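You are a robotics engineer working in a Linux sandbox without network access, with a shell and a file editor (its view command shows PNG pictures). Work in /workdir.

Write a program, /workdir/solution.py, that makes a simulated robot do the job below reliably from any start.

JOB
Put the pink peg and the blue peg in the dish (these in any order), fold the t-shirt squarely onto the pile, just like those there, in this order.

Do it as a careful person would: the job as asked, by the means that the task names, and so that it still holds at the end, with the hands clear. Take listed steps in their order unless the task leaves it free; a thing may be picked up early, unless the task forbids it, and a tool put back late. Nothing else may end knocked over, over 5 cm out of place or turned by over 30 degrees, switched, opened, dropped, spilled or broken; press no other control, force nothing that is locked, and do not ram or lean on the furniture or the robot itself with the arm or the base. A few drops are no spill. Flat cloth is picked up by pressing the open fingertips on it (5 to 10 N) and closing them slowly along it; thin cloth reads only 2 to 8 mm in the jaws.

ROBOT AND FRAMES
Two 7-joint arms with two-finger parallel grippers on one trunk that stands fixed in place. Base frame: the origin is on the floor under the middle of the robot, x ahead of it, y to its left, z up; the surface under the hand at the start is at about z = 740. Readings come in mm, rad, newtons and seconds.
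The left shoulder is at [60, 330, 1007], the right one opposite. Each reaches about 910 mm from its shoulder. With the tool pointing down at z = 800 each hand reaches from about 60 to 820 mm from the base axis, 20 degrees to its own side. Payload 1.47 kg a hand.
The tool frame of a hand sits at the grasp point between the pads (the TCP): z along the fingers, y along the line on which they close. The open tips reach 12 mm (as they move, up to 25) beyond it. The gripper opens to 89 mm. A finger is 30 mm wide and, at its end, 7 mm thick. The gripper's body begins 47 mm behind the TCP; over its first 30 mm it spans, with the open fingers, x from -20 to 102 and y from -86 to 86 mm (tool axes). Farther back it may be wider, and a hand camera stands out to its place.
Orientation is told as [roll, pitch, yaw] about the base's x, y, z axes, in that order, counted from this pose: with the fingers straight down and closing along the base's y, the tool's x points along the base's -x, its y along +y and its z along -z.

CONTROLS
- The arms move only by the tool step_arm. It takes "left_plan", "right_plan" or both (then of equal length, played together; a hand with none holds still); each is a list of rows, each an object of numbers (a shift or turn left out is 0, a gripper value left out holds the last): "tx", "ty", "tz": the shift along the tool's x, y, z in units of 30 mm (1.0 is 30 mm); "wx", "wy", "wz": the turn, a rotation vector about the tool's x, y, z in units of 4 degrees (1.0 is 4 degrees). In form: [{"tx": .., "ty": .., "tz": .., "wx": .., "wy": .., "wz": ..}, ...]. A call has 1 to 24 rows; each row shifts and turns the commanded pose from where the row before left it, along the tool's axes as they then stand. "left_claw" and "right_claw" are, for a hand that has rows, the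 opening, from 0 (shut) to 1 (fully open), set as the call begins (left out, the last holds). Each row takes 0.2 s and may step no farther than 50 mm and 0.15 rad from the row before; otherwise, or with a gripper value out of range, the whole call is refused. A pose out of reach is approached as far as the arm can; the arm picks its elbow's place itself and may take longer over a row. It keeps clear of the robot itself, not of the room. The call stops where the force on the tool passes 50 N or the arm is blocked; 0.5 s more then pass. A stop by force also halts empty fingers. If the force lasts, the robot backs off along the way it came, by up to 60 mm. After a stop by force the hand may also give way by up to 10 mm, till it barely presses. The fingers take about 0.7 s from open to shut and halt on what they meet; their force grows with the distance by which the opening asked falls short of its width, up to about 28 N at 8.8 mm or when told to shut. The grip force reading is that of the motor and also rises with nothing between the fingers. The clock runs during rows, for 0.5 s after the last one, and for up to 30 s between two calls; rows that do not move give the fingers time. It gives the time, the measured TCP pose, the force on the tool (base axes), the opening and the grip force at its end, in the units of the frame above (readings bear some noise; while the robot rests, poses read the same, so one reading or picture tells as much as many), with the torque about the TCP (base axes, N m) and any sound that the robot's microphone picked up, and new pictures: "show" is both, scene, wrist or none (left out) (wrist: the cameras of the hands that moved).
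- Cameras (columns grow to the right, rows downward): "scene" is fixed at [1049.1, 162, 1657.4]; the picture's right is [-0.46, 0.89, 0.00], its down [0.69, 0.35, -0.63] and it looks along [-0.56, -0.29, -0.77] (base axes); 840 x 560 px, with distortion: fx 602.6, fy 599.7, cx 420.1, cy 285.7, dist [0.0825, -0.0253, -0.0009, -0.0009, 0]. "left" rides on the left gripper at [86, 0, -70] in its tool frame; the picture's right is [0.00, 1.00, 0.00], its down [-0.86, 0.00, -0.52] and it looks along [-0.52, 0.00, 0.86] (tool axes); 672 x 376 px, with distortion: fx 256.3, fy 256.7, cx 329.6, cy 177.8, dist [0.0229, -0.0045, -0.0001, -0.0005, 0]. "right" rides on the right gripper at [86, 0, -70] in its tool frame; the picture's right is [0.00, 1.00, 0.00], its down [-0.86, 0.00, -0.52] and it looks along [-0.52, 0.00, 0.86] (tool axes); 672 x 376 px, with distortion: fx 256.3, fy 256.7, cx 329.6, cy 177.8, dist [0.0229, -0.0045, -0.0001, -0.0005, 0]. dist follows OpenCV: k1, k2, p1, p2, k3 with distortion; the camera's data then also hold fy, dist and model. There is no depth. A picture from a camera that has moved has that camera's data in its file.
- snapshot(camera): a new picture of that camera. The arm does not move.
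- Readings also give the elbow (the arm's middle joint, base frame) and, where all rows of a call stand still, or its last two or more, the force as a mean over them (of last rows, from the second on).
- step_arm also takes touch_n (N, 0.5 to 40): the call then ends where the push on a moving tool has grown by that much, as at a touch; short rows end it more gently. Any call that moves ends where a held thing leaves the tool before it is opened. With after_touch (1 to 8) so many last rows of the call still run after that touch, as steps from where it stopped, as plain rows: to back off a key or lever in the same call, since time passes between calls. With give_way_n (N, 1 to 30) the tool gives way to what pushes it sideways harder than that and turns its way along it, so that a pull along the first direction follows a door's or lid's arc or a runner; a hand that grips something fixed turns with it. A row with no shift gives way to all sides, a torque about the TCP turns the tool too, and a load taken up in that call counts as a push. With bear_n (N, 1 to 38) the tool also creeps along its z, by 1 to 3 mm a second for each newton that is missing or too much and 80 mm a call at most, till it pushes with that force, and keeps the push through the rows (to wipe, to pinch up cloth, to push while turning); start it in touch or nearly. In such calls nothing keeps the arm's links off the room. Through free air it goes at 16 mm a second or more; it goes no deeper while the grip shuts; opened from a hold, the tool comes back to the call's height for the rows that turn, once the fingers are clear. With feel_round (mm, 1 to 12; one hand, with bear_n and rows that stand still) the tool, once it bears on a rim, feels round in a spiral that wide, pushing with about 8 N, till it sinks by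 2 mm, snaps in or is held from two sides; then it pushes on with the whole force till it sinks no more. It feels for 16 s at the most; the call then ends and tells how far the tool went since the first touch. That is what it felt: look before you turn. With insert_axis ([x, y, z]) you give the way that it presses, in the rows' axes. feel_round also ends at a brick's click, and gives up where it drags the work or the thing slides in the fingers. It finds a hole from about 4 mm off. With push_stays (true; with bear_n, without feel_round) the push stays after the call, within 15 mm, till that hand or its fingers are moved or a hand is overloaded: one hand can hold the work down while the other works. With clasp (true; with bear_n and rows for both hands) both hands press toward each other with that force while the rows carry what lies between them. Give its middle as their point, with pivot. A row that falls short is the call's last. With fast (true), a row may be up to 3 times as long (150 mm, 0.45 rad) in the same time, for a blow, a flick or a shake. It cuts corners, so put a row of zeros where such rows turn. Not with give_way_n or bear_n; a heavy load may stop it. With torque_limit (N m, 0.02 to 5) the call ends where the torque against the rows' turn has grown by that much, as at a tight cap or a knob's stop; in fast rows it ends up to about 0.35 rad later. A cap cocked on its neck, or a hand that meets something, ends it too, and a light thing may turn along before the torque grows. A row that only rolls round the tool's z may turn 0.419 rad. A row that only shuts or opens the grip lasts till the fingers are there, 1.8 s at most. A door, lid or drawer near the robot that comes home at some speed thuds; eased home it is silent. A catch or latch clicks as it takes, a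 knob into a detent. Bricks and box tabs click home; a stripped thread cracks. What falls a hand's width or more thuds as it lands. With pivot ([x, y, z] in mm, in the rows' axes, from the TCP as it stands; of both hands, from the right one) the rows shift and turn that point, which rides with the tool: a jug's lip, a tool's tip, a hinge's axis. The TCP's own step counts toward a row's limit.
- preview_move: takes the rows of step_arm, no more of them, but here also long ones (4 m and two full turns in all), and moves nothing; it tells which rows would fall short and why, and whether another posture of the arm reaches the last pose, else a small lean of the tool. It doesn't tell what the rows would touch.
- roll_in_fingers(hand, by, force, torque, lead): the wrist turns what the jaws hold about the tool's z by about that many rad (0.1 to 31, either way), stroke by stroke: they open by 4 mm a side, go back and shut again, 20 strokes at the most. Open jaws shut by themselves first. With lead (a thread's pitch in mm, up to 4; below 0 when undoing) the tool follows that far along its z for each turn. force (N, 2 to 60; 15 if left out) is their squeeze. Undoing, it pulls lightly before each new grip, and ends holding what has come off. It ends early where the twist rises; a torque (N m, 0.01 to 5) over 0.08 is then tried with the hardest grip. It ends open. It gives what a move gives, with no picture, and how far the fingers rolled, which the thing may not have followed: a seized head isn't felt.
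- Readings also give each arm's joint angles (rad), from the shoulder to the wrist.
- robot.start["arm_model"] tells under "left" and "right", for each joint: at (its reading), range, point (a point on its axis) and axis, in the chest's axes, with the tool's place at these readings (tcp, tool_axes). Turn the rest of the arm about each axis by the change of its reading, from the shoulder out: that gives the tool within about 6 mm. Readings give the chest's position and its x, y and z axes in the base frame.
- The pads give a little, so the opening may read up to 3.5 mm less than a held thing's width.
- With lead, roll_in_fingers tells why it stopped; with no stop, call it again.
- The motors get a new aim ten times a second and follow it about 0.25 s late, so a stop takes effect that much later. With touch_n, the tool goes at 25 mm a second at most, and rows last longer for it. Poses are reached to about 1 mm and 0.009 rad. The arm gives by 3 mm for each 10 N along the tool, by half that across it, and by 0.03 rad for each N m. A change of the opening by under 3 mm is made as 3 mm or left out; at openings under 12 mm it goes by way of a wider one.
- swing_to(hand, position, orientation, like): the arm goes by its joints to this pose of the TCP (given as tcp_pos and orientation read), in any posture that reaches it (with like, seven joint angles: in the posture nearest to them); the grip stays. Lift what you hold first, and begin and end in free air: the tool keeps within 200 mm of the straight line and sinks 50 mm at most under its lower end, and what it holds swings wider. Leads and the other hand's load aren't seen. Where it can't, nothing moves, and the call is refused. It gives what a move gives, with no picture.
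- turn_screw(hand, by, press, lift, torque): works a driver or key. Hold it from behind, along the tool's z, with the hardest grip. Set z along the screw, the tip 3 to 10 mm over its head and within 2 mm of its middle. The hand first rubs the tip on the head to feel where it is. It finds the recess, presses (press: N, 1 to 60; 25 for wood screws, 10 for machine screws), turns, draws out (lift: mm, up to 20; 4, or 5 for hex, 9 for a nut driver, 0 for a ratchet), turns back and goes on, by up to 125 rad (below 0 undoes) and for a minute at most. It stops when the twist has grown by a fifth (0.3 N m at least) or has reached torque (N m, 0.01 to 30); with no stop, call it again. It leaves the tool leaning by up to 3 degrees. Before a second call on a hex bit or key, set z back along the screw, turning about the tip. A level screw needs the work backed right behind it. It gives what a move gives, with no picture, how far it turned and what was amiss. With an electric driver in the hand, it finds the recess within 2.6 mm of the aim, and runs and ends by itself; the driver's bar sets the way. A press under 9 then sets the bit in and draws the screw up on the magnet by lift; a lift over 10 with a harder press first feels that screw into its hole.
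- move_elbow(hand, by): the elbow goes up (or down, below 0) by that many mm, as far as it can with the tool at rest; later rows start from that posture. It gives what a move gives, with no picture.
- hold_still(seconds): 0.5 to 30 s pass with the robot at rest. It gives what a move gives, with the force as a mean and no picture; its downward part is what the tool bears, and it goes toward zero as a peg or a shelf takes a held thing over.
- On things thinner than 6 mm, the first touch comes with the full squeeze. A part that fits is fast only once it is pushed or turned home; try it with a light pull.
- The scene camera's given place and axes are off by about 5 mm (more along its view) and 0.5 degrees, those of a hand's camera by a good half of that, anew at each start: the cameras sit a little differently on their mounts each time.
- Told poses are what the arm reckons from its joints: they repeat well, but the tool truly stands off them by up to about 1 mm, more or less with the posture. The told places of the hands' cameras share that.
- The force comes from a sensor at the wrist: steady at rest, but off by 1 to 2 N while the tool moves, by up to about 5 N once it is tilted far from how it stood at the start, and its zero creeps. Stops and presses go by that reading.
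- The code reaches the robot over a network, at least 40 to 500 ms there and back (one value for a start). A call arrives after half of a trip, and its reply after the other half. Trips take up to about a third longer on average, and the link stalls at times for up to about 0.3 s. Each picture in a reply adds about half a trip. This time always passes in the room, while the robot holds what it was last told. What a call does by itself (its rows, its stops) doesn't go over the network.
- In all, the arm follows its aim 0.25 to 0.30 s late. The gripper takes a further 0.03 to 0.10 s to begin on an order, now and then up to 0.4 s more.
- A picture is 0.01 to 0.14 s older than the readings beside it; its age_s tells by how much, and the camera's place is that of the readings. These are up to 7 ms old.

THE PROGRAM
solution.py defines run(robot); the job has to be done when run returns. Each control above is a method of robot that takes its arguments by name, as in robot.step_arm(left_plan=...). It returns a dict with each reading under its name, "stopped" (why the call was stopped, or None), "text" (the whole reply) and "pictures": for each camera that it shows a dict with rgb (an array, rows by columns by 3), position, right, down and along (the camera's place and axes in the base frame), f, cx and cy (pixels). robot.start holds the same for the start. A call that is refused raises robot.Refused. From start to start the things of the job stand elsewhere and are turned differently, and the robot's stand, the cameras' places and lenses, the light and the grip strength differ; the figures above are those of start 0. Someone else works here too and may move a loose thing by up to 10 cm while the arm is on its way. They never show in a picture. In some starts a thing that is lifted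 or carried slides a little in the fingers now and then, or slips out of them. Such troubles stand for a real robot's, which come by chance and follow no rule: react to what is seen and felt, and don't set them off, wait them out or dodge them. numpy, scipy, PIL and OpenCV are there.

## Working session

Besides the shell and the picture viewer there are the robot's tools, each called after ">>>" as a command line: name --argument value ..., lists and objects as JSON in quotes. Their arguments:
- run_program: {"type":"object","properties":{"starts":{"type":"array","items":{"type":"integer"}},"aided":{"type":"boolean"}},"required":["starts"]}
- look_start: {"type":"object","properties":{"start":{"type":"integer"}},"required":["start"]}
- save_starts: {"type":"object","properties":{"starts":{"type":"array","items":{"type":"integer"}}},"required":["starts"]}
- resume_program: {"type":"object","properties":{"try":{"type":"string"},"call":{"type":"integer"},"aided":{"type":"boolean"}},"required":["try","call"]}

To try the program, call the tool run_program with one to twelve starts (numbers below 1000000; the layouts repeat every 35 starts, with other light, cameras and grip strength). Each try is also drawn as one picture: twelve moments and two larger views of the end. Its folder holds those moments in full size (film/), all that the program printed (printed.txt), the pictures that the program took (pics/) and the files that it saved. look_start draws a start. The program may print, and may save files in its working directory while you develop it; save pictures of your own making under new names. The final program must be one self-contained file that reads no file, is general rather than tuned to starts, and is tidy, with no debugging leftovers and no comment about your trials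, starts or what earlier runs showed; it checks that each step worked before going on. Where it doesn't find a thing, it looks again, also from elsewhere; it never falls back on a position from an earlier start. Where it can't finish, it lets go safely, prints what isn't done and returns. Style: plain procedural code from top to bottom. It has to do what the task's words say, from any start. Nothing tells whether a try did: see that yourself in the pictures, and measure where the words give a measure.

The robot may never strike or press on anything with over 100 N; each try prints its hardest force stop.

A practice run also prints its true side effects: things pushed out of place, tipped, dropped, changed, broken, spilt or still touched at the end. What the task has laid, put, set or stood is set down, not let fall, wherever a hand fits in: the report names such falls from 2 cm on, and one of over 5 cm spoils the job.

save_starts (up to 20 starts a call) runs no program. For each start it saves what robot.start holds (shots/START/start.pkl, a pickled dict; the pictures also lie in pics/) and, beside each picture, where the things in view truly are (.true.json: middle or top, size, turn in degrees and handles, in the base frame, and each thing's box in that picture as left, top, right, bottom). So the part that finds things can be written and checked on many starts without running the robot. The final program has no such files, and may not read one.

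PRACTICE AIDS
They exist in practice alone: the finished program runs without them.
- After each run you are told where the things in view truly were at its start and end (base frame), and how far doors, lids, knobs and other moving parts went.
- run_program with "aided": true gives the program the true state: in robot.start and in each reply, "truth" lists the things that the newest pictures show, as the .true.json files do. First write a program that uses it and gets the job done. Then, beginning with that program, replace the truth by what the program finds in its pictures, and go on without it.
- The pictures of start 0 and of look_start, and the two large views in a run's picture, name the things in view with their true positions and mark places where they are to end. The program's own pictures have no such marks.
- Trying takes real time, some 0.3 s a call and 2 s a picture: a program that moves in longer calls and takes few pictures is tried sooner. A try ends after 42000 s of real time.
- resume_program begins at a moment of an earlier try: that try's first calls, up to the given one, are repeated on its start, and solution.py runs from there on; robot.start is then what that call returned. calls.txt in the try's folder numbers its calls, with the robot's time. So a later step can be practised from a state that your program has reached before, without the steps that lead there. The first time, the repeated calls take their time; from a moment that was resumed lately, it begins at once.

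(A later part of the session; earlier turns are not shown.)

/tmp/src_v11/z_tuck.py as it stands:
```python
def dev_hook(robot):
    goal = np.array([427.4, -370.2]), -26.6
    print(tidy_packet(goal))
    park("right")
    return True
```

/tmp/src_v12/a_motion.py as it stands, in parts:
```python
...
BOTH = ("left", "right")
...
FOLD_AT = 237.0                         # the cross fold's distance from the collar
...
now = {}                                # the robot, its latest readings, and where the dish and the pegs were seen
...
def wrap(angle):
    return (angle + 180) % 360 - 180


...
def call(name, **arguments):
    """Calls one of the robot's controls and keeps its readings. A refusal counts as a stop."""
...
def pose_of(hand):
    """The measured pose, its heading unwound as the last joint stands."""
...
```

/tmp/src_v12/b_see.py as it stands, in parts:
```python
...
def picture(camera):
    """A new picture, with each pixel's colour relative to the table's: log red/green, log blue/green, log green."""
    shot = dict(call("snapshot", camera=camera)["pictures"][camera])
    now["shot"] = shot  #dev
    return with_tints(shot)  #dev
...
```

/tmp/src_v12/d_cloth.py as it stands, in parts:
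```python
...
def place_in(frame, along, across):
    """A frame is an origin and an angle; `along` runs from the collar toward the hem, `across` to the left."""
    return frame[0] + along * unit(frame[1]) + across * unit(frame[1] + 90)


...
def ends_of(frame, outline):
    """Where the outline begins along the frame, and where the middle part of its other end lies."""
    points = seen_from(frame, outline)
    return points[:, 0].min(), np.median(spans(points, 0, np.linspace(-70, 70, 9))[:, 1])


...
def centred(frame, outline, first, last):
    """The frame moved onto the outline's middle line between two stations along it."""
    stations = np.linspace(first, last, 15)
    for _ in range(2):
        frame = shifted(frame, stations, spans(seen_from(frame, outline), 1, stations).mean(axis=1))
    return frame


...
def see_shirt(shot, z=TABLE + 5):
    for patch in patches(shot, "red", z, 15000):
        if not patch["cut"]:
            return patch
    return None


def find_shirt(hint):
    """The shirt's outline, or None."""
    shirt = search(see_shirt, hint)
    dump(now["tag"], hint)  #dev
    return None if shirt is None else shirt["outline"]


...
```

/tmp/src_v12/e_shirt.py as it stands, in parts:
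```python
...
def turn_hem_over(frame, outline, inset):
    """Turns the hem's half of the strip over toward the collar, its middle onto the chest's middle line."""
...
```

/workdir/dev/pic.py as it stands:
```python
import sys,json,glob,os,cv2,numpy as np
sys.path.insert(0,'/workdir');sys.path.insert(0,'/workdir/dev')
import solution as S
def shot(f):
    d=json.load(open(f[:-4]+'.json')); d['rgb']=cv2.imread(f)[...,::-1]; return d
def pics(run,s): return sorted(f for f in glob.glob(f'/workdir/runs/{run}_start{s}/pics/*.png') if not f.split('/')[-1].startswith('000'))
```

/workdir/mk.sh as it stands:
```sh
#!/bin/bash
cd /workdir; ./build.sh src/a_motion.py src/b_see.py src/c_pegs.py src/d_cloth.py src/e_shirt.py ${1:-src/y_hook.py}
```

```bash
cd /workdir && cat src/b_see.py && ls runs | tail -30 && sed -n 150,200p runs/032_start1389/calls.txt | cut -c1-260
```

```text
# ---------------------------------------------------------------- seeing

def to_table(cells):
    return np.asarray(cells, float) * CELL + CORNER


def view_pose(hand, xy, height):
    """A pose from which the hand's camera looks straight down on xy, or as nearly so as the arm reaches."""
    place = np.array([max(xy[0] - 65, 290), xy[1]])
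    for slant in np.arange(31, 56, 1.0):
        pose = make_pose(hand, [*place, TABLE + height], 0, [slant, 0])
        if overreach(hand, pose) <= 0:
            break
        place = place - 12 * unit(bearing(place - SHOULDER[hand][:2]))
    return pose


def picture(camera):
    """A new picture, with each pixel's colour relative to the table's: log red/green, log blue/green, log green."""
    shot = dict(call("snapshot", camera=camera)["pictures"][camera])
    now["shot"] = shot  #dev
    return with_tints(shot)  #dev
def with_tints(shot):  #dev
    logs = np.log(cv2.GaussianBlur(shot["rgb"].astype(np.float32), (0, 0), 0.7) + 6)
    tints = np.dstack([logs[..., 0] - logs[..., 1], logs[..., 2] - logs[..., 1], logs[..., 1]])
    seen = flatten(shot, tints, TABLE)[::4, 20:380:4].reshape(-1, 3)
    seen = seen[np.isfinite(seen[:, 0])]
    wood = np.array([0.15, -0.28, 5.1])
    for spread in (0.22, 0.12, 0.08):
        close = (np.abs(seen - wood) < [spread, spread, 3 * spread]).all(axis=1)
        if close.sum() > 30:
            wood = np.median(seen[close], axis=0)
    shot["tints"] = (tints - wood).astype(np.float32)
    return shot


def flatten(shot, image, z):
    """The image as a map of the level plane at z (columns along x, rows along y); nan where unseen."""
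    x, y = np.meshgrid(*[CORNER[k] + CELL * np.arange(MAP_SIZE[k], dtype=np.float32) for k in (0, 1)])
    offset = np.dstack([x, y, np.full_like(x, z)]) - np.float32(shot["position"])
    u, v, depth = (offset @ np.float32(shot[axis]) for axis in ("right", "down", "along"))
    u, v = u / np.maximum(depth, 1), v / np.maximum(depth, 1)
    square = np.minimum(u * u + v * v, 3)
    k1, k2, p1, p2, k3 = shot.get("dist", [0] * 5)
    radial = 1 + square * (k1 + square * (k2 + square * k3))
    column = shot["cx"] + shot["f"] * (u * radial + 2 * p1 * u * v + p2 * (square + 2 * u * u))
    row = shot["cy"] + shot.get("fy", shot["f"]) * (v * radial + p1 * (square + 2 * v * v) + 2 * p2 * u * v)
    column[square >= 3] = -10
    return cv2.remap(image, column.astype(np.float32), row.astype(np.float32), cv2.INTER_LINEAR,
                     borderValue=(np.nan,) * 3)


def colour_mask(shot, colour, z):
    """Maps of where the plane at z has that colour, and of where it is out of sight."""
    tints = flatten(shot, shot["tints"], z)
    red, blue, light = tints[..., 0], tints[..., 1], tints[..., 2]
    mask = {"red": (red > 0.24) & (blue > -0.12) & (blue < 0.12 + 0.45 * red),
            "pink": (red > 0.18) & (blue > 0.17 + 0.35 * red),
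            "blue": (red < -0.3) & (blue > 0.48) & (blue > 0.15 - 0.6 * red),
            "green": (red < -0.24) & (blue < 0.15 - 0.6 * red) & (light > -1.3),
            "yellow": (blue < -0.27) & (red < 0.14) & (red > -0.2) & (light > -0.8)}[colour]
    return mask.astype(np.uint8), np.isnan(red)


def patches(shot, colour, z, least):
    """The patches of that colour from `least` mm² on, the largest first."""
    mask, unseen = colour_mask(shot, colour, z)
    mask = cv2.medianBlur(mask, 3)
    mask = cv2.morphologyEx(mask, cv2.MORPH_CLOSE, np.ones((5, 5)))
    unseen = cv2.dilate(unseen.astype(np.uint8), np.ones((5, 5)), borderValue=1)
    found = []
    for contour in cv2.findContours(mask, cv2.RETR_EXTERNAL, cv2.CHAIN_APPROX_NONE)[0]:
        area = cv2.contourArea(contour) * CELL ** 2
        if area >= least:
            outline = to_table(contour[:, 0])
            middle, sides, angle = cv2.minAreaRect(outline.astype(np.float32))
            found.append({"outline": outline, "area": area, "middle": np.array(middle),
                          "long": max(sides) + CELL, "short": min(sides) + CELL,
                          "axis": (angle if sides[0] > sides[1] else angle + 90) % 180,
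                          "cut": bool(unseen[contour[:, 0, 1], contour[:, 0, 0]].any())})
    return sorted(found, key=lambda patch: -patch["area"])


def distance_inside(patch, xy):
    return cv2.pointPolygonTest(patch["outline"].astype(np.float32), tuple(map(float, xy)), True)


def see_peg(shot, colour):
    piles = patches(shot, "yellow", TABLE + 20, 8000)
    for patch in patches(shot, colour, TABLE + 16, 500):
        if (70 < patch["long"] < 135 and patch["short"] < 36 and not patch["cut"]
                and all(distance_inside(pile, patch["middle"]) < -40 for pile in piles)):
            return patch
    return None


def see_dish(shot):
    for patch in patches(shot, "green", TABLE + 40, 3500):
        if 125 < patch["long"] < 200 and 70 < patch["short"] < 135 and not patch["cut"]:
            return patch
    return None


def see_pile(shot):
    for patch in patches(shot, "yellow", TABLE + 38, 25000):
        if patch["long"] < 290 and patch["area"] > 0.75 * patch["long"] * patch["short"] and not patch["cut"]:
            return patch
    return None


def look(xy, height=480):
    """A picture of the table about xy, with the other arm out of the way."""
    hand = nearer_hand(xy)
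    park(OTHER[hand])
    swing(hand, view_pose(hand, xy, height))
    if opening_of(hand) < FULL_OPENING - 5:
        set_jaws([hand], FULL_OPENING)
    return picture(hand)


def nearer_hand(xy):
    return "left" if xy[1] > 0 else "right"


def search(see, hint):
    """Looks for a thing about `hint` and then over the whole table. Gives what `see` finds, or None."""
    places = [(480, y) for y in (400, -400, 0, 700, -650)] + [(720, y) for y in (-400, 400, 0)]
    for xy in [hint] + sorted(places, key=lambda place: length(np.subtract(place, hint))):
        found = see(look(xy))
        if found is not None:
            return found
    return see(picture("scene"))


def dump(tag, xy):  #dev
    shot = now["shot"]; now["k"] = now.get("k", 0) + 1; c = int((xy[1] + 1000) / 2); c = min(max(c, 150), 950)  #dev
    im = np.nan_to_num(flatten(shot, shot["rgb"].astype("f4"), 785 if tag[0] == "p" else 745)[c - 150:c + 150, 10:350]).astype("u1")  #dev
    cv2.imwrite("x_%s_%02d.png" % (tag, now["k"]), cv2.flip(cv2.transpose(im), -1)[..., ::-1])  #dev
    t = true("red t-shirt")  #dev
    note("LOOK", tag, now["k"], *([np.array(t["own_corners"]).astype(int), np.array(t["neck"]).astype(int), t["lies_open"], t["top_z"]] if t else []))  #dev
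027_start1250
027_start1254
027_start1259
028_start1231
029_start1231
030_start1254
031_start1295
031_start1297
031_start1299
031_start1300
031_start1302
031_start1303
031_start1307
031_start1309
031_start1315
031_start1321
031_start1326
031_start1328
032_start1376
032_start1378
032_start1380
032_start1381
032_start1383
032_start1386
032_start1388
032_start1389
032_start1392
032_start1393
032_start1395
032_start1397
150 293.3 s step_arm
151 295.3 s step_arm
152 297.3 s step_arm
153 299.3 s step_arm
154 300.9 s step_arm
155 303.6 s step_arm
156 305.8 s swing_to
157 308.4 s swing_to
158 309.9 s step_arm
159 310.4 s snapshot
160 313.3 s swing_to
161 315.3 s step_arm
162 317.2 s step_arm
163 319.2 s step_arm
164 321.2 s step_arm
165 322.8 s step_arm
166 324.7 s step_arm
167 326.7 s swing_to
168 329.2 s swing_to
169 330.8 s step_arm
170 331.2 s snapshot
171 334.3 s swing_to
172 336.3 s step_arm
173 338.3 s step_arm
174 340.3 s step_arm
175 342.3 s step_arm
176 343.9 s step_arm
177 346.0 s step_arm
178 348.0 s swing_to
179 350.5 s swing_to
180 352.2 s step_arm
181 352.7 s snapshot
182 356.3 s swing_to
```

```bash
cd /workdir; cat src/y_hook.py src/z_tuck.py; cat dev/replay.py; cat dev/stages.py
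```

```text
def dev_hook(robot):  #dev
    return False  #dev
def dev_hook(robot):
    if start_no() == 1239:
        packet = see_packet((np.array([346.0, -470]), -13.0))
        goal = packet["middle"] + 5 * unit(-103) + 3 * unit(-13), -13.0
    else:
        goal = np.array([431.0, 8]), 30.0
    print(tidy_packet(goal))
    park("right"); park("left")
    return True
# replay.py run start : runs solution.py kinematically on the shirt pictures of an earlier try
import sys,inspect;sys.path.insert(0,'/workdir/dev')
from pic import *
import fake
run,s=sys.argv[1],int(sys.argv[2]); K=int(os.environ.get("K",0))
L=open(f'/workdir/runs/{run}_start{s}/log.txt').read().split('\n'); P=pics(run,s)
seq=[P[sum('PIC' in l for l in L[:i])-1] for i,l in enumerate(L) if l.startswith('LOOK')]
os.makedirs(f'/tmp/fake_start{s+35*K}',exist_ok=True);os.chdir(f'/tmp/fake_start{s+35*K}');open('log.txt','w')
class Fk(fake.Fake):
    def snapshot(s,camera):
        fn=[x.function for x in inspect.stack()]
        if {'find_shirt','crease_seen','see_packet'}&set(fn): return {'pictures':{camera:shot(seq.pop(0) if len(seq)>1 else seq[0])}}
        return {'pictures':{camera:s.start['pictures']['scene']}}
S.put_peg_in_dish=lambda *a:True
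if len(sys.argv)>3: S.shortfall=lambda *a:int(sys.argv[3])
S.run(Fk(s%35))
# stages.py run n starts : the last n hand pictures that show the whole shirt, as top views
import sys;sys.path.insert(0,'/workdir/dev')
from pic import *
def tints(sh):
    S.call=lambda *a,**k:{"pictures":{"c":sh}}
    return S.picture("c")
run,n=sys.argv[1],int(sys.argv[2]); rows=[]
for s in sys.argv[3:]:
    tiles=[]; P=pics(run,s)
    for f in P[::-1]:
        c=tints(shot(f)); p=S.see_shirt(c,755)
        if p is None or c['position'][2]<1100: continue
        if np.hypot(*(p['middle']-np.array(c['position'][:2])))>220: continue
        m=p['middle']; k=.66
        al,ac=np.meshgrid(np.arange(240,-240,-1/k),np.arange(150,-150,-1/k),indexing='ij')
        Pp=np.dstack([m[0]+al,m[1]+ac,al*0+755])-c['position']
        u,v,dd=(Pp@np.array(c[x]) for x in ('right','down','along')); u/=dd; v/=dd; r2=u*u+v*v; k1,k2=c['dist'][:2]; rad=1+r2*(k1+r2*k2)
        im=cv2.remap(np.ascontiguousarray(c['rgb']),(c['cx']+c['f']*u*rad).astype('f4'),(c['cy']+c['fy']*v*rad).astype('f4'),cv2.INTER_CUBIC)
        cv2.putText(im,f"{s} {f.split('/')[-1][:3]}",(2,12),0,0.45,(0,0,0),1); tiles.append(im[...,::-1])
        if len(tiles)==n: break
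    rows.append(np.hstack(tiles[::-1]))
cv2.imwrite('/workdir/viz/a.jpg',np.vstack(rows))
```

```bash
cd /workdir && grep -n snapshot runs/032_start1392/calls.txt | tail -12; tail -70 runs/032_start1392/calls.txt | awk '{printf "%s:%s ", $1, substr($4,1,4)}'; echo; ls runs/032_start1392 runs/032_start1392/film runs/032_start1392/pics; rm -f viz/a.jpg; python dev/stages.py 032 8 1392 1388 1389
```

```text
85:85 124.6 s snapshot
100:100 158.8 s snapshot
108:108 171.6 s snapshot
114:114 182.4 s snapshot
126:126 206.7 s snapshot
133:133 217.0 s snapshot
139:139 225.7 s snapshot
153:153 253.9 s snapshot
157:157 263.0 s snapshot
159:159 267.9 s snapshot
176:176 303.5 s snapshot
183:183 317.0 s snapshot
115:swin 116:swin 117:step 118:step 119:step 120:step 121:step 122:step 123:step 124:swin 125:swin 126:snap 127:swin 128:step 129:step 130:step 131:step 132:step 133:snap 134:step 135:step 136:step 137:swin 138:step 139:snap 140:swin 141:swin 142:step 143:step 144:step 145:step 146:step 147:step 148:step 149:step 150:swin 151:swin 152:step 153:snap 154:swin 155:swin 156:step 157:snap 158:swin 159:snap 160:swin 161:swin 162:step 163:step 164:step 165:step 166:step 167:step 168:step 169:step 170:step 171:step 172:step 173:swin 174:swin 175:step 176:snap 177:swin 178:step 179:step 180:step 181:swin 182:step 183:snap 184:swin 
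runs/032_start1392:
calls.txt
film
film.png
pics
printed.txt
solution.py

runs/032_start1392/film:
00_0s.png
01_21s.png
02_42s.png
03_62s.png
04_79s.png
05_104s.png
06_124s.png
07_157s.png
08_187s.png
09_222s.png
10_283s.png
11_320s.png

runs/032_start1392/pics:
000_left.json
000_left.png
000_right.json
000_right.png
000_scene.json
000_scene.png
004_left.json
004_left.png
005_left.json
005_left.png
008_left.json
008_left.png
017_left.json
017_left.png
026_left.json
026_left.png
027_left.json
027_left.png
028_left.json
028_left.png
029_left.json
029_left.png
032_left.json
032_left.png
041_left.json
041_left.png
050_left.json
050_left.png
051_left.json
051_left.png
052_left.json
052_left.png
053_left.json
053_left.png
054_left.json
054_left.png
058_right.json
058_right.png
060_right.json
060_right.png
063_right.json
063_right.png
077_right.json
077_right.png
105_left.json
105_left.png
124_left.json
124_left.png
133_right.json
133_right.png
140_left.json
140_left.png
154_left.json
154_left.png
162_left.json
162_left.png
169_left.json
169_left.png
185_left.json
185_left.png
189_right.json
189_right.png
192_right.json
192_right.png
211_right.json
211_right.png
219_right.json
219_right.png
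```

View /workdir/viz/a.jpg

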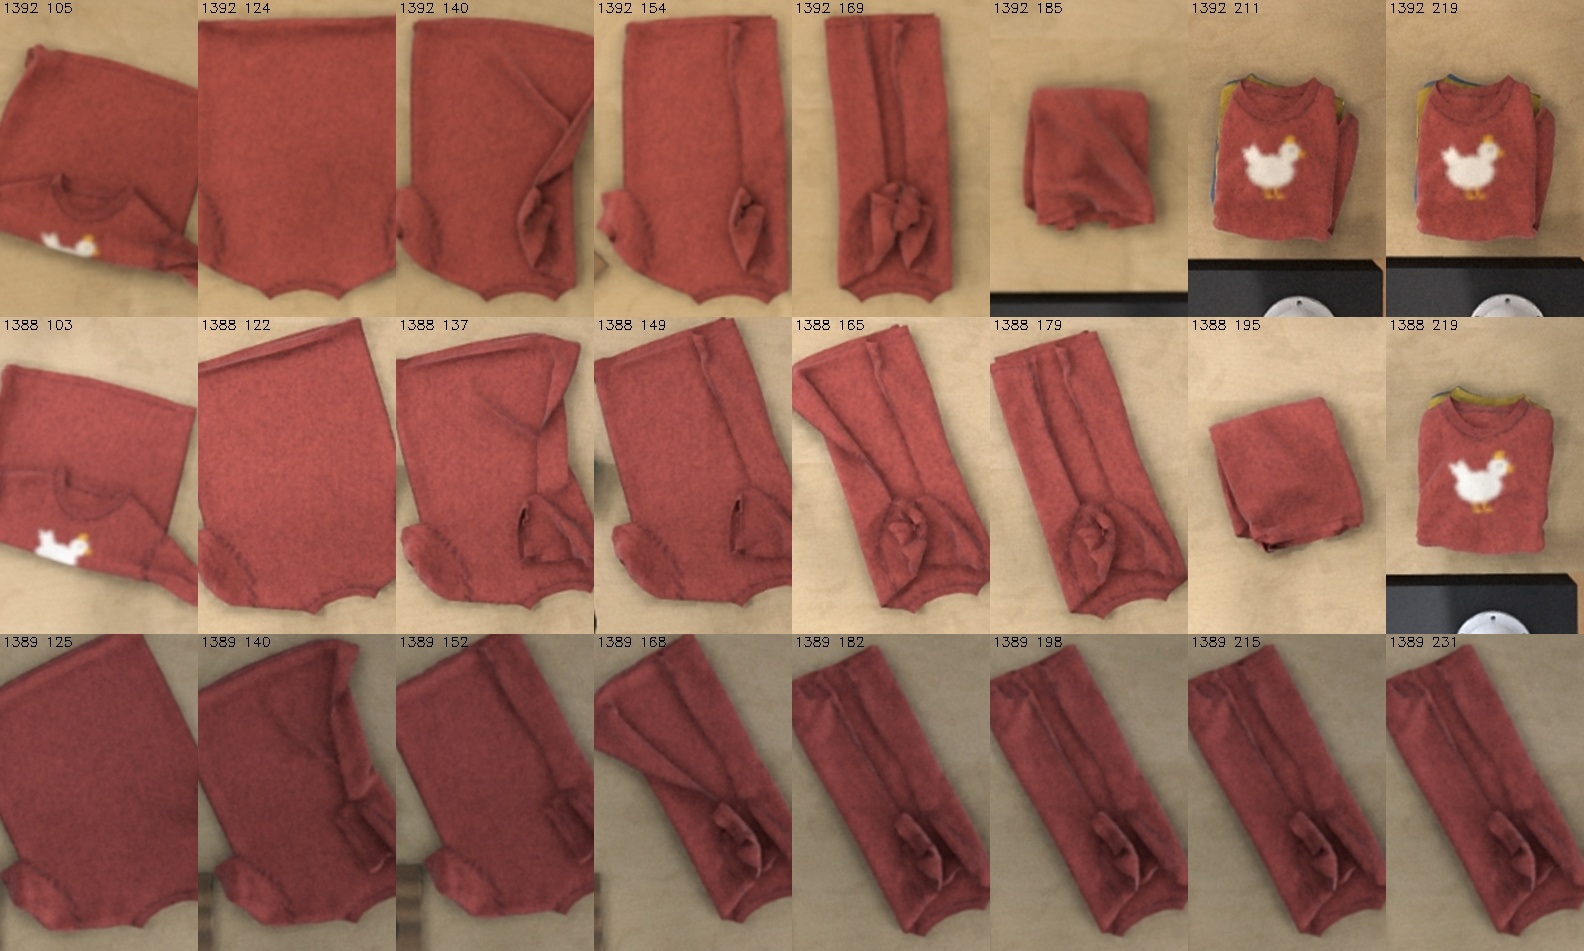

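```bash
cd /workdir && cat > src/z_half.py <<'EOF'
def shots(tag, cams=("scene", "left", "right")):
    for c in cams:
        cv2.imwrite(f"y_{tag}_{c}.png", call("snapshot", camera=c)["pictures"][c]["rgb"][..., ::-1])

def strip_frame():
    call("hold_still", seconds=0.5)
    hand = min(BOTH, key=lambda h: abs(pose_of(h)[1]))
    patch = see_shirt(picture(hand))
    frame = patch["middle"], wrap(2 * patch["axis"]) / 2
    return centred(frame, patch["outline"], -150, 30), patch["outline"]

def dev_hook(robot):
    now["tag"] = "strip"
    frame, outline = strip_frame()
    collar = ends_of(frame, outline)[0]
    frame = centred(frame, outline, collar + 50, collar + FOLD_AT)
    global carry, let_go
    carry0, let_go0 = carry, let_go
    def carry1(routes, *a, **k):
        shots("pinched")
        carry0({h: r[:2] for h, r in routes.items()}, *a, **k)
        shots("up")
        carry0({h: r[2:] for h, r in routes.items()}, *a, **k)
        shots("down")
    carry = carry1
    turn_hem_over(frame, outline, 10)
    now["tag"] = "fold"
    find_shirt(place_in(frame, -80, 0))
    return True
EOF
./mk.sh src/z_half.py && echo ok
```

```text
built
ok
```

>>> resume_program --try "032_start1392" --call 139

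```text
start 1392: the program ran to its end; ended at 260 s after 26 calls; force stops 0; side effects: none; picture: runs/033_start1392/film.png
truly, at the start (base frame, mm): pink peg middle [310.0, 332.0, 754.0], turned -44.0 degrees; line dish top [511.0, 389.0, 744.0], turned -93.0 degrees; blue peg middle [359.0, 382.0, 754.0], turned -44.0 degrees; red t-shirt middle [633.0, -376.0, 772.0], its own corners (two of the hem, then the upper outer ends) [[554.0, -377.0, 741.0], [627.0, -372.0, 741.0], [679.0, -476.0, 741.0], [582.0, -297.0, 741.0]], the middle of its top edge [716.0, -402.0, 745.0], 20% lying open; folded yellow t-shirt middle [349.0, -295.0, 771.0], turned -97.0 degrees; folded blue t-shirt middle [359.0, -298.0, 750.0], turned -99.0 degrees; wooden mat middle [334.0, 357.0, 743.0], turned -44.0 degrees; dish middle [511.0, 389.0, 760.0], turned -93.0 degrees
truly, at the end (base frame, mm): pink peg middle [485.0, 394.0, 752.0], turned 88.0 degrees; line dish top [505.0, 389.0, 744.0], turned -92.0 degrees; blue peg middle [514.0, 392.0, 752.0], turned 88.0 degrees; red t-shirt middle [412.0, 64.0, 754.0], its own corners (two of the hem, then the upper outer ends) [[298.0, 101.0, 743.0], [305.0, 48.0, 745.0], [422.0, 6.0, 750.0], [429.0, 63.0, 757.0]], the middle of its top edge [310.0, 63.0, 742.0], 25% lying open
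```

>>> resume_program --try "032_start1389" --call 159

```text
start 1389: the program ran to its end; ended at 356 s after 26 calls; force stops 0; side effects: none; picture: runs/034_start1389/film.png
truly, at the start (base frame, mm): pink peg middle [267.0, 218.0, 754.0], turned -89.0 degrees; line dish top [457.0, 294.0, 744.0], turned 96.0 degrees; blue peg middle [337.0, 219.0, 754.0], turned -89.0 degrees; red t-shirt middle [687.0, -444.0, 772.0], its own corners (two of the hem, then the upper outer ends) [[608.0, -452.0, 741.0], [680.0, -441.0, 741.0], [740.0, -541.0, 741.0], [629.0, -369.0, 741.0]], the middle of its top edge [771.0, -464.0, 745.0], 21% lying open; wooden mat middle [302.0, 219.0, 743.0], turned -89.0 degrees; folded yellow t-shirt middle [364.0, -353.0, 771.0], turned -80.0 degrees; dish middle [457.0, 294.0, 760.0], turned 96.0 degrees; folded blue t-shirt middle [375.0, -341.0, 750.0], turned -83.0 degrees
truly, at the end (base frame, mm): pink peg middle [440.0, 289.0, 752.0], turned -83.0 degrees; line dish top [457.0, 294.0, 744.0], turned 96.0 degrees; blue peg middle [470.0, 294.0, 752.0], turned -85.0 degrees; red t-shirt middle [441.0, -73.0, 753.0], its own corners (two of the hem, then the upper outer ends) [[327.0, -97.0, 742.0], [362.0, -152.0, 746.0], [392.0, -101.0, 751.0], [451.0, -57.0, 754.0]], the middle of its top edge [343.0, -103.0, 741.0], 27% lying open
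```

```bash
cd /workdir; cat runs/033_start1392/log.txt | cut -c1-260 | grep -v PIC; echo; cat runs/034_start1389/log.txt | cut -c1-300 | grep -v PIC; python - <<'EOF'
import cv2,numpy as np,glob
rows=[]
for r in ('033_start1392','034_start1389'):
  for tag in ('pinched','up','down'):
    t=[]
    for c in ('scene','left','right'):
        im=cv2.imread(f'runs/{r}/y_{tag}_{c}.png')
        if c=='scene': im=cv2.resize(im[40:400,100:740],(535,300))
        else: im=cv2.resize(im,(535,300))
        t.append(im)
    rows.append(np.hstack(t))
cv2.imwrite('viz/a.jpg',np.vstack(rows[:3]));cv2.imwrite('viz/b.jpg',np.vstack(rows[3:]))
EOF
```

```text
#1 hold t=226.8 real=2  
STRIP [492.1, 74.6] 0.7 -220.8 219.7 102.9 -72.9 [206.9, 209.3]
#3 swin t=229.1 real=3  
#4 swin t=232.0 real=4  
#5 step t=233.7 real=3 l [698, 157, 789, 91, 0, 0] F[0.5, 0.3, -0.4] w43.7 r [702, 19, 791, -89, 0, 20] F[0.2, -0.7, 0.1] w43.7  
#6 step t=235.6 real=16 l [698, 157, 768, 91, 0, 0] F[0.6, -0.2, 1.8] w43.7 stopped in row 7 (left hand): the force on the tool changed by as much as was asked; the commanded p 
#7 step t=237.5 real=26 r [702, 20, 771, -89, 0, 20] F[-0.2, -0.3, 1.6] w43.7 stopped in row 7 (right hand): the force on the tool changed by as much as was asked; the commanded  
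#8 step t=238.3 real=12 l [698, 157, 768, 91, 0, 0] F[0.0, 0.1, 2.8] w43.7 r [702, 20, 771, -89, 0, 20] F[-0.6, -0.5, 3.1] w44.1  
#9 step t=243.9 real=112 l [699, 156, 769, 91, 0, 0] F[-0.2, 0.2, 3.8] w4.4 r [702, 20, 772, -89, 0, 20] F[0.1, 0.1, 3.9] w4.4  
#13 step t=246.6 real=40 l [545, 148, 923, 91, 0, 0] F[0.3, -0.1, -0.2] w4.0 r [547, 20, 925, -89, 0, 0] F[0.5, 0.0, 0.1] w4.4  
#17 step t=249.8 real=53 l [317, 138, 778, 91, 0, 0] F[0.5, -0.1, 0.9] w4.4 r [317, 8, 780, -89, 0, 0] F[1.1, 0.4, 2.9] w4.4  
#21 step t=251.3 real=21 l [317, 138, 779, 91, 0, 0] F[0.0, -0.1, 0.4] w34.0 r [316, 7, 779, -89, 0, 0] F[-0.1, -0.3, 0.4] w33.6  
#22 step t=252.9 real=19 l [290, 138, 897, 91, 0, 0] F[0.7, 0.0, -0.4] w34.0 r [290, 6, 897, -89, 0, 0] F[-0.1, 0.0, 0.0] w33.6  
#23 swin t=256.5 real=5  
#24 swin t=258.8 real=3  
#25 step t=260.0 real=2 l [347, 74, 1220, 0, 31, 0] F[0.4, 0.1, -0.1] w88.8  
LOOK fold 1

#1 hold t=311.7 real=3  
STRIP [528.5, -25.4] 28.0 -225.4 218.5 86.3 -86.9 [215.4, 205.9]
#3 swin t=315.4 real=5  
#4 swin t=320.0 real=6  
#5 step t=322.7 real=11 l [690, 132, 790, 118, 0, 0] F[0.1, -0.1, 0.2] w43.7 r [738, 4, 790, -102, 5, 24] F[1.3, 1.4, -0.3] w43.7  
#6 step t=324.9 real=24 l [689, 132, 769, 118, 0, 0] F[0.4, 0.3, 1.8] w43.7 stopped in row 7 (left hand): the force on the tool changed by as much as was asked; the commanded p 
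#7 step t=327.2 real=30 r [739, 4, 771, -102, 5, 24] F[1.3, 1.2, 0.8] w43.7 stopped in row 7 (right hand): the force on the tool changed by as much as was asked; the commanded  
#8 step t=328.4 real=14 l [689, 132, 768, 118, 0, 0] F[-0.4, 0.5, 3.8] w44.0 r [739, 4, 771, -102, 5, 24] F[1.4, 1.2, 2.5] w44.0  
#9 step t=330.0 real=22 l [689, 131, 769, 118, 0, 0] F[0.3, -1.2, 4.2] w3.7 r [738, 5, 771, -102, 5, 25] F[0.3, 2.3, 4.3] w3.3  
#13 step t=335.3 real=53 l [545, 55, 931, 118, 0, 1] F[0.5, -0.5, 0.1] w3.7 r [604, -58, 925, -102, 0, 0] F[0.0, 0.6, -0.1] w3.3  
#17 step t=340.4 real=53 l [330, -60, 779, 115, 0, 0] F[0.7, 0.3, 1.4] w3.7 r [397, -169, 781, -102, 0, 0] F[0.3, 0.5, 1.3] w3.3  
#21 step t=343.7 real=30 l [329, -60, 780, 115, 0, 0] F[0.1, 0.0, 0.6] w33.7 r [397, -169, 780, -102, 0, 0] F[0.1, 0.2, 0.1] w34.0  
#22 step t=345.8 real=34 l [306, -72, 899, 115, 0, 0] F[-0.1, -0.3, 0.7] w33.7 r [373, -181, 899, -102, 0, 0] F[0.3, 0.6, -0.2] w34.0  
#23 swin t=350.4 real=11  
#24 swin t=353.1 real=6  
#25 step t=354.7 real=3 r [393, -63, 1220, 0, 31, 0] F[0.1, 0.4, -0.5] w88.8  
LOOK fold 1
```

View /workdir/viz/a.jpg

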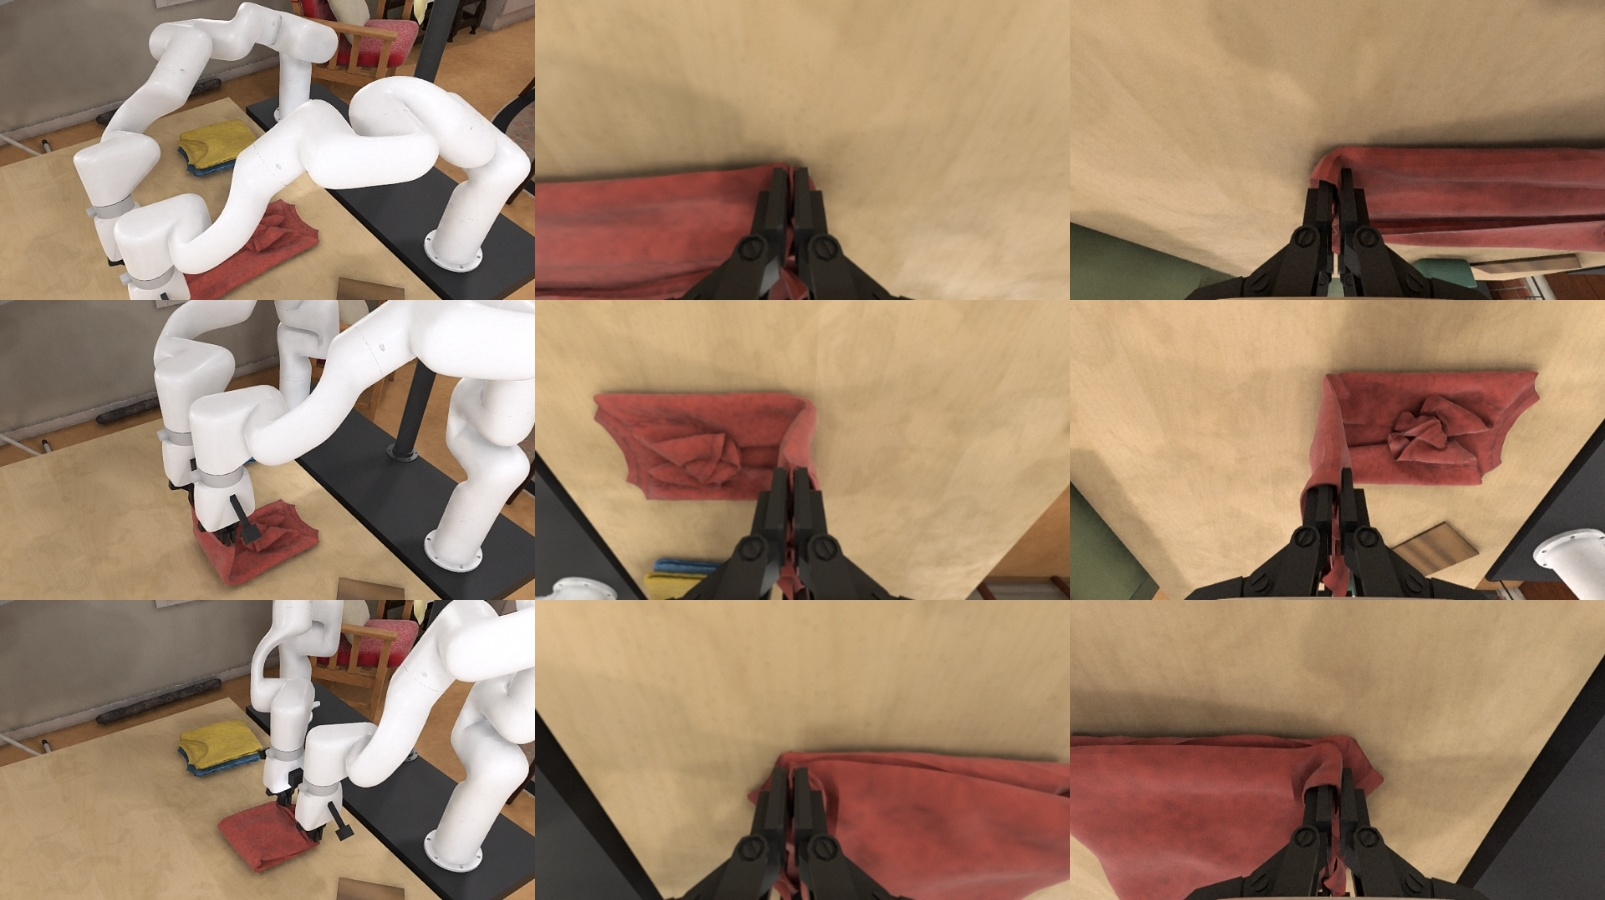

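```bash
cd /workdir && python - <<'EOF'
import cv2,numpy as np,glob
a=[cv2.resize(cv2.imread(f'runs/{r}/x_fold_01.png')[100:,40:-40],None,fx=2.5,fy=2.5,interpolation=cv2.INTER_CUBIC) for r in ('033_start1392','034_start1389')]
o=cv2.imread('runs/032_start1392/pics/185_left.png')[40:300,200:480]
o=cv2.resize(o,(int(o.shape[1]*a[0].shape[0]/o.shape[0]),a[0].shape[0]),interpolation=cv2.INTER_CUBIC)
cv2.imwrite('viz/a.jpg',np.hstack([o]+a))
EOF
sed -n 139,153p runs/032_start1392/calls.txt; cat runs/033_start1392/calls.txt | tail -30 | head -30
```

```text
139 225.7 s snapshot
140 228.0 s swing_to
141 230.9 s swing_to
142 233.2 s step_arm
143 235.1 s step_arm
144 237.0 s step_arm
145 237.8 s step_arm
146 239.0 s step_arm
147 243.2 s step_arm
148 244.3 s step_arm
149 246.1 s step_arm
150 250.4 s swing_to
151 252.7 s swing_to
152 253.9 s step_arm
153 253.9 s snapshot
136 221.6 s step_arm
137 223.7 s swing_to
138 225.6 s step_arm
139 225.7 s snapshot
140 226.8 s hold_still
141 226.8 s snapshot
142 229.1 s swing_to
143 232.0 s swing_to
144 233.7 s step_arm
145 235.6 s step_arm
146 237.5 s step_arm
147 238.3 s step_arm
148 243.9 s step_arm
149 244.0 s snapshot
150 244.1 s snapshot
151 244.2 s snapshot
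152 246.6 s step_arm
153 246.7 s snapshot
154 246.9 s snapshot
155 247.0 s snapshot
156 249.8 s step_arm
157 249.8 s snapshot
158 250.0 s snapshot
159 250.1 s snapshot
160 251.3 s step_arm
161 252.9 s step_arm
162 256.5 s swing_to
163 258.8 s swing_to
164 260.0 s step_arm
165 260.0 s snapshot
```

View /workdir/viz/a.jpg

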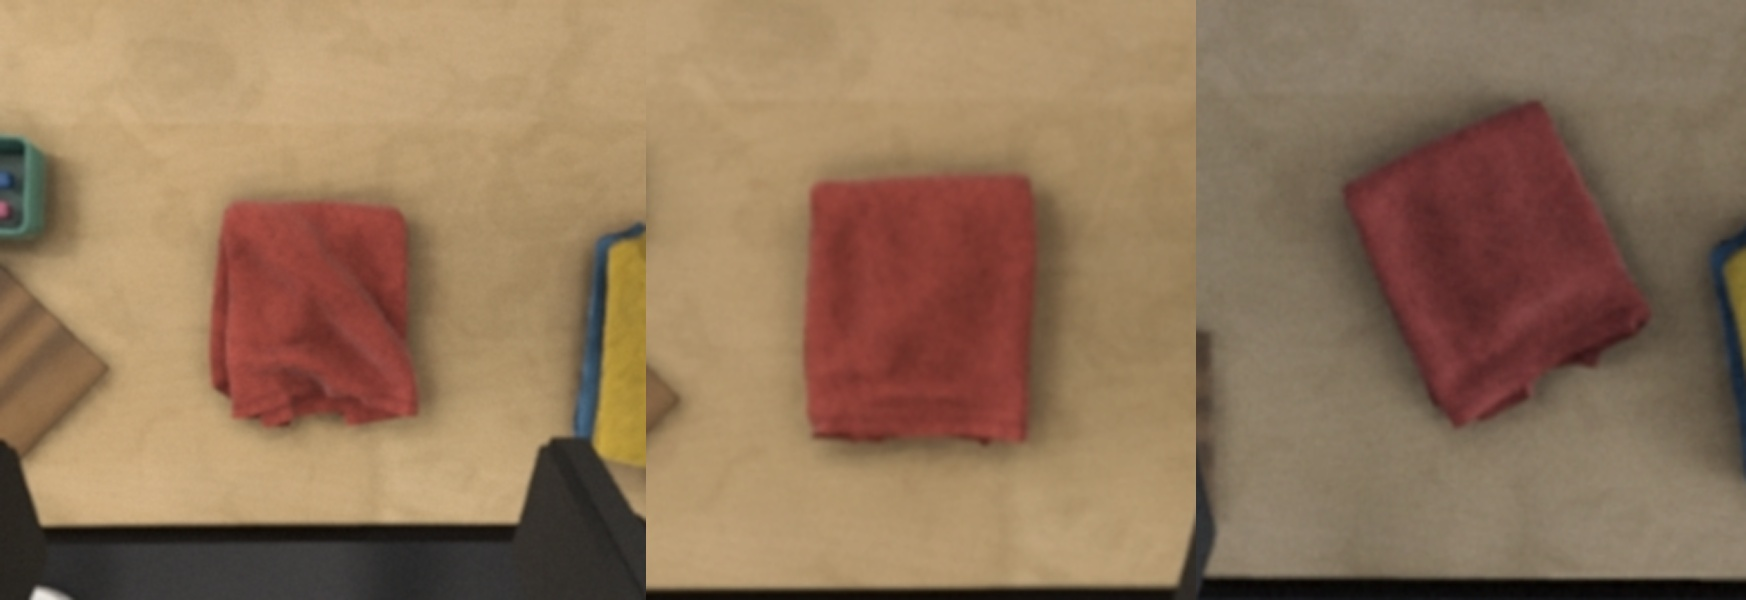

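```bash
cd /workdir && cat dev/fake.py dev/pic.py; cat > dev/rep2.py <<'EOF'
# rep2.py run starts : replays the shirt part of a stripped try on its own pictures, kinematically, with the dev build's log
import sys,inspect;sys.path.insert(0,'/workdir/dev')
from pic import *
import fake
def replay(run,s):
    P=pics(run,s); os.makedirs(f'/tmp/fake_start{s}',exist_ok=True);os.chdir(f'/tmp/fake_start{s}');open('log.txt','w')
    return P
EOF
ls runs/032_start1389/pics | grep png | tr '\n' ' '
```

```text
# kinematic stand-in to catch python errors before a long run
import sys,pickle,os,numpy as np,json
sys.path.insert(0,'/workdir');sys.path.insert(0,'/workdir/dev')
from scipy.spatial.transform import Rotation as Rot
R0=np.diag([-1.,1.,-1.])
class Fake:
    class Refused(Exception): pass
    def __init__(s,i):
        s.start=pickle.load(open(f'/workdir/shots/{i}/start.pkl','rb')); s.r=dict(s.start); s.t=0
        from col import things
        s.start['truth']=list(things(i).values())
        s.R={h:Rot.from_euler('xyz',s.r[h+'_orientation']).as_matrix()@R0 for h in('left','right')}
        s.p={h:np.array(s.r[h+'_tcp_pos'],float) for h in s.R}
    def step_arm(s,**k):
        s.r=dict(s.r); s.r['stopped']=None; s.r['pictures']={}; s.r['truth']=[]
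        for h in s.R:
            rows=k.get(h+'_plan')
            if not rows: continue
            assert len(rows)<=24
            for row in rows:
                t=np.array([row.get(a,0) for a in('tx','ty','tz')])*30; w=np.radians(np.array([row.get(a,0) for a in('wx','wy','wz')])*4)
                m=3 if k.get('fast') else 1
                assert np.linalg.norm(t)<=50*m and np.linalg.norm(w)<=0.15*m,(t,w)
                s.p[h]=s.p[h]+s.R[h]@t; s.R[h]=s.R[h]@Rot.from_rotvec(w).as_matrix()
            if h+'_claw' in k: assert 0<=k[h+'_claw']<=1; s.r[h+'_gripper_width']=max(k[h+'_claw']*89,4)
            s.r[h+'_tcp_pos']=s.p[h].tolist(); s.r[h+'_orientation']=Rot.from_matrix(s.R[h]@R0).as_euler('xyz').tolist()
            import solution as S
            z=s.R[h][:,2]; lean=np.degrees(np.arccos(np.clip(-z[2],-1,1)))*S.unit(S.bearing(z)); hd=S.bearing((S.tilt(lean).T@s.R[h])[:,0])
            q=list(s.r[h+'_joint angles']); q[6]=np.radians(S.wrap(hd-S.bearing(s.p[h]-S.SHOULDER[h])))*S.OUTWARD[h]; s.r[h+'_joint angles']=q
            n=len(rows)
        s.t+=n*.2+.5; s.r['t']=s.t
        return s.r
    def swing_to(s,hand,position,orientation,like):
        s.r=dict(s.r); s.p[hand]=np.array(position); s.R[hand]=Rot.from_euler('xyz',orientation).as_matrix()@R0
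        s.r[hand+'_tcp_pos']=position; s.r[hand+'_orientation']=orientation; s.r[hand+'_joint angles']=like; s.r['stopped']=None
        assert np.isfinite(like).all(); return s.r
    def snapshot(s,camera): return {'pictures':{camera:s.start['pictures']['scene']}}
    def hold_still(s,seconds): return s.r
if __name__=='__main__':
    import solution as S
    for i in map(int,sys.argv[1:]):
        d=f'/tmp/fake_start{i}'; os.makedirs(d,exist_ok=True); os.chdir(d); open('log.txt','w')
        S.now.clear()
        if hasattr(S,'frame'):
            S.put_peg_in_dish=lambda *a:True
            f0=S.frame
            def fr():
                S.now['truth']['red t-shirt'].update(own_corners=[[660,160,742],[660,-160,742],[350,-230,742],[350,230,742]],neck=[260,0,742]); return f0()
            S.frame=fr
        S.run(Fake(i)); print(i,'ok',S.now['reading']['t'])
        if hasattr(S,'frame'): S.frame=f0
import sys,json,glob,os,cv2,numpy as np
sys.path.insert(0,'/workdir');sys.path.insert(0,'/workdir/dev')
import solution as S
def shot(f):
    d=json.load(open(f[:-4]+'.json')); d['rgb']=cv2.imread(f)[...,::-1]; return d
def pics(run,s): return sorted(f for f in glob.glob(f'/workdir/runs/{run}_start{s}/pics/*.png') if not f.split('/')[-1].startswith('000'))
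000_left.png 000_right.png 000_scene.png 004_left.png 005_left.png 009_left.png 018_left.png 027_left.png 028_left.png 029_left.png 030_left.png 034_left.png 043_left.png 052_left.png 053_left.png 054_left.png 055_left.png 056_left.png 061_right.png 063_right.png 066_right.png 080_right.png 106_left.png 125_right.png 133_right.png 140_right.png 152_right.png 162_left.png 168_right.png 182_right.png 198_right.png 215_right.png 231_right.png 
```

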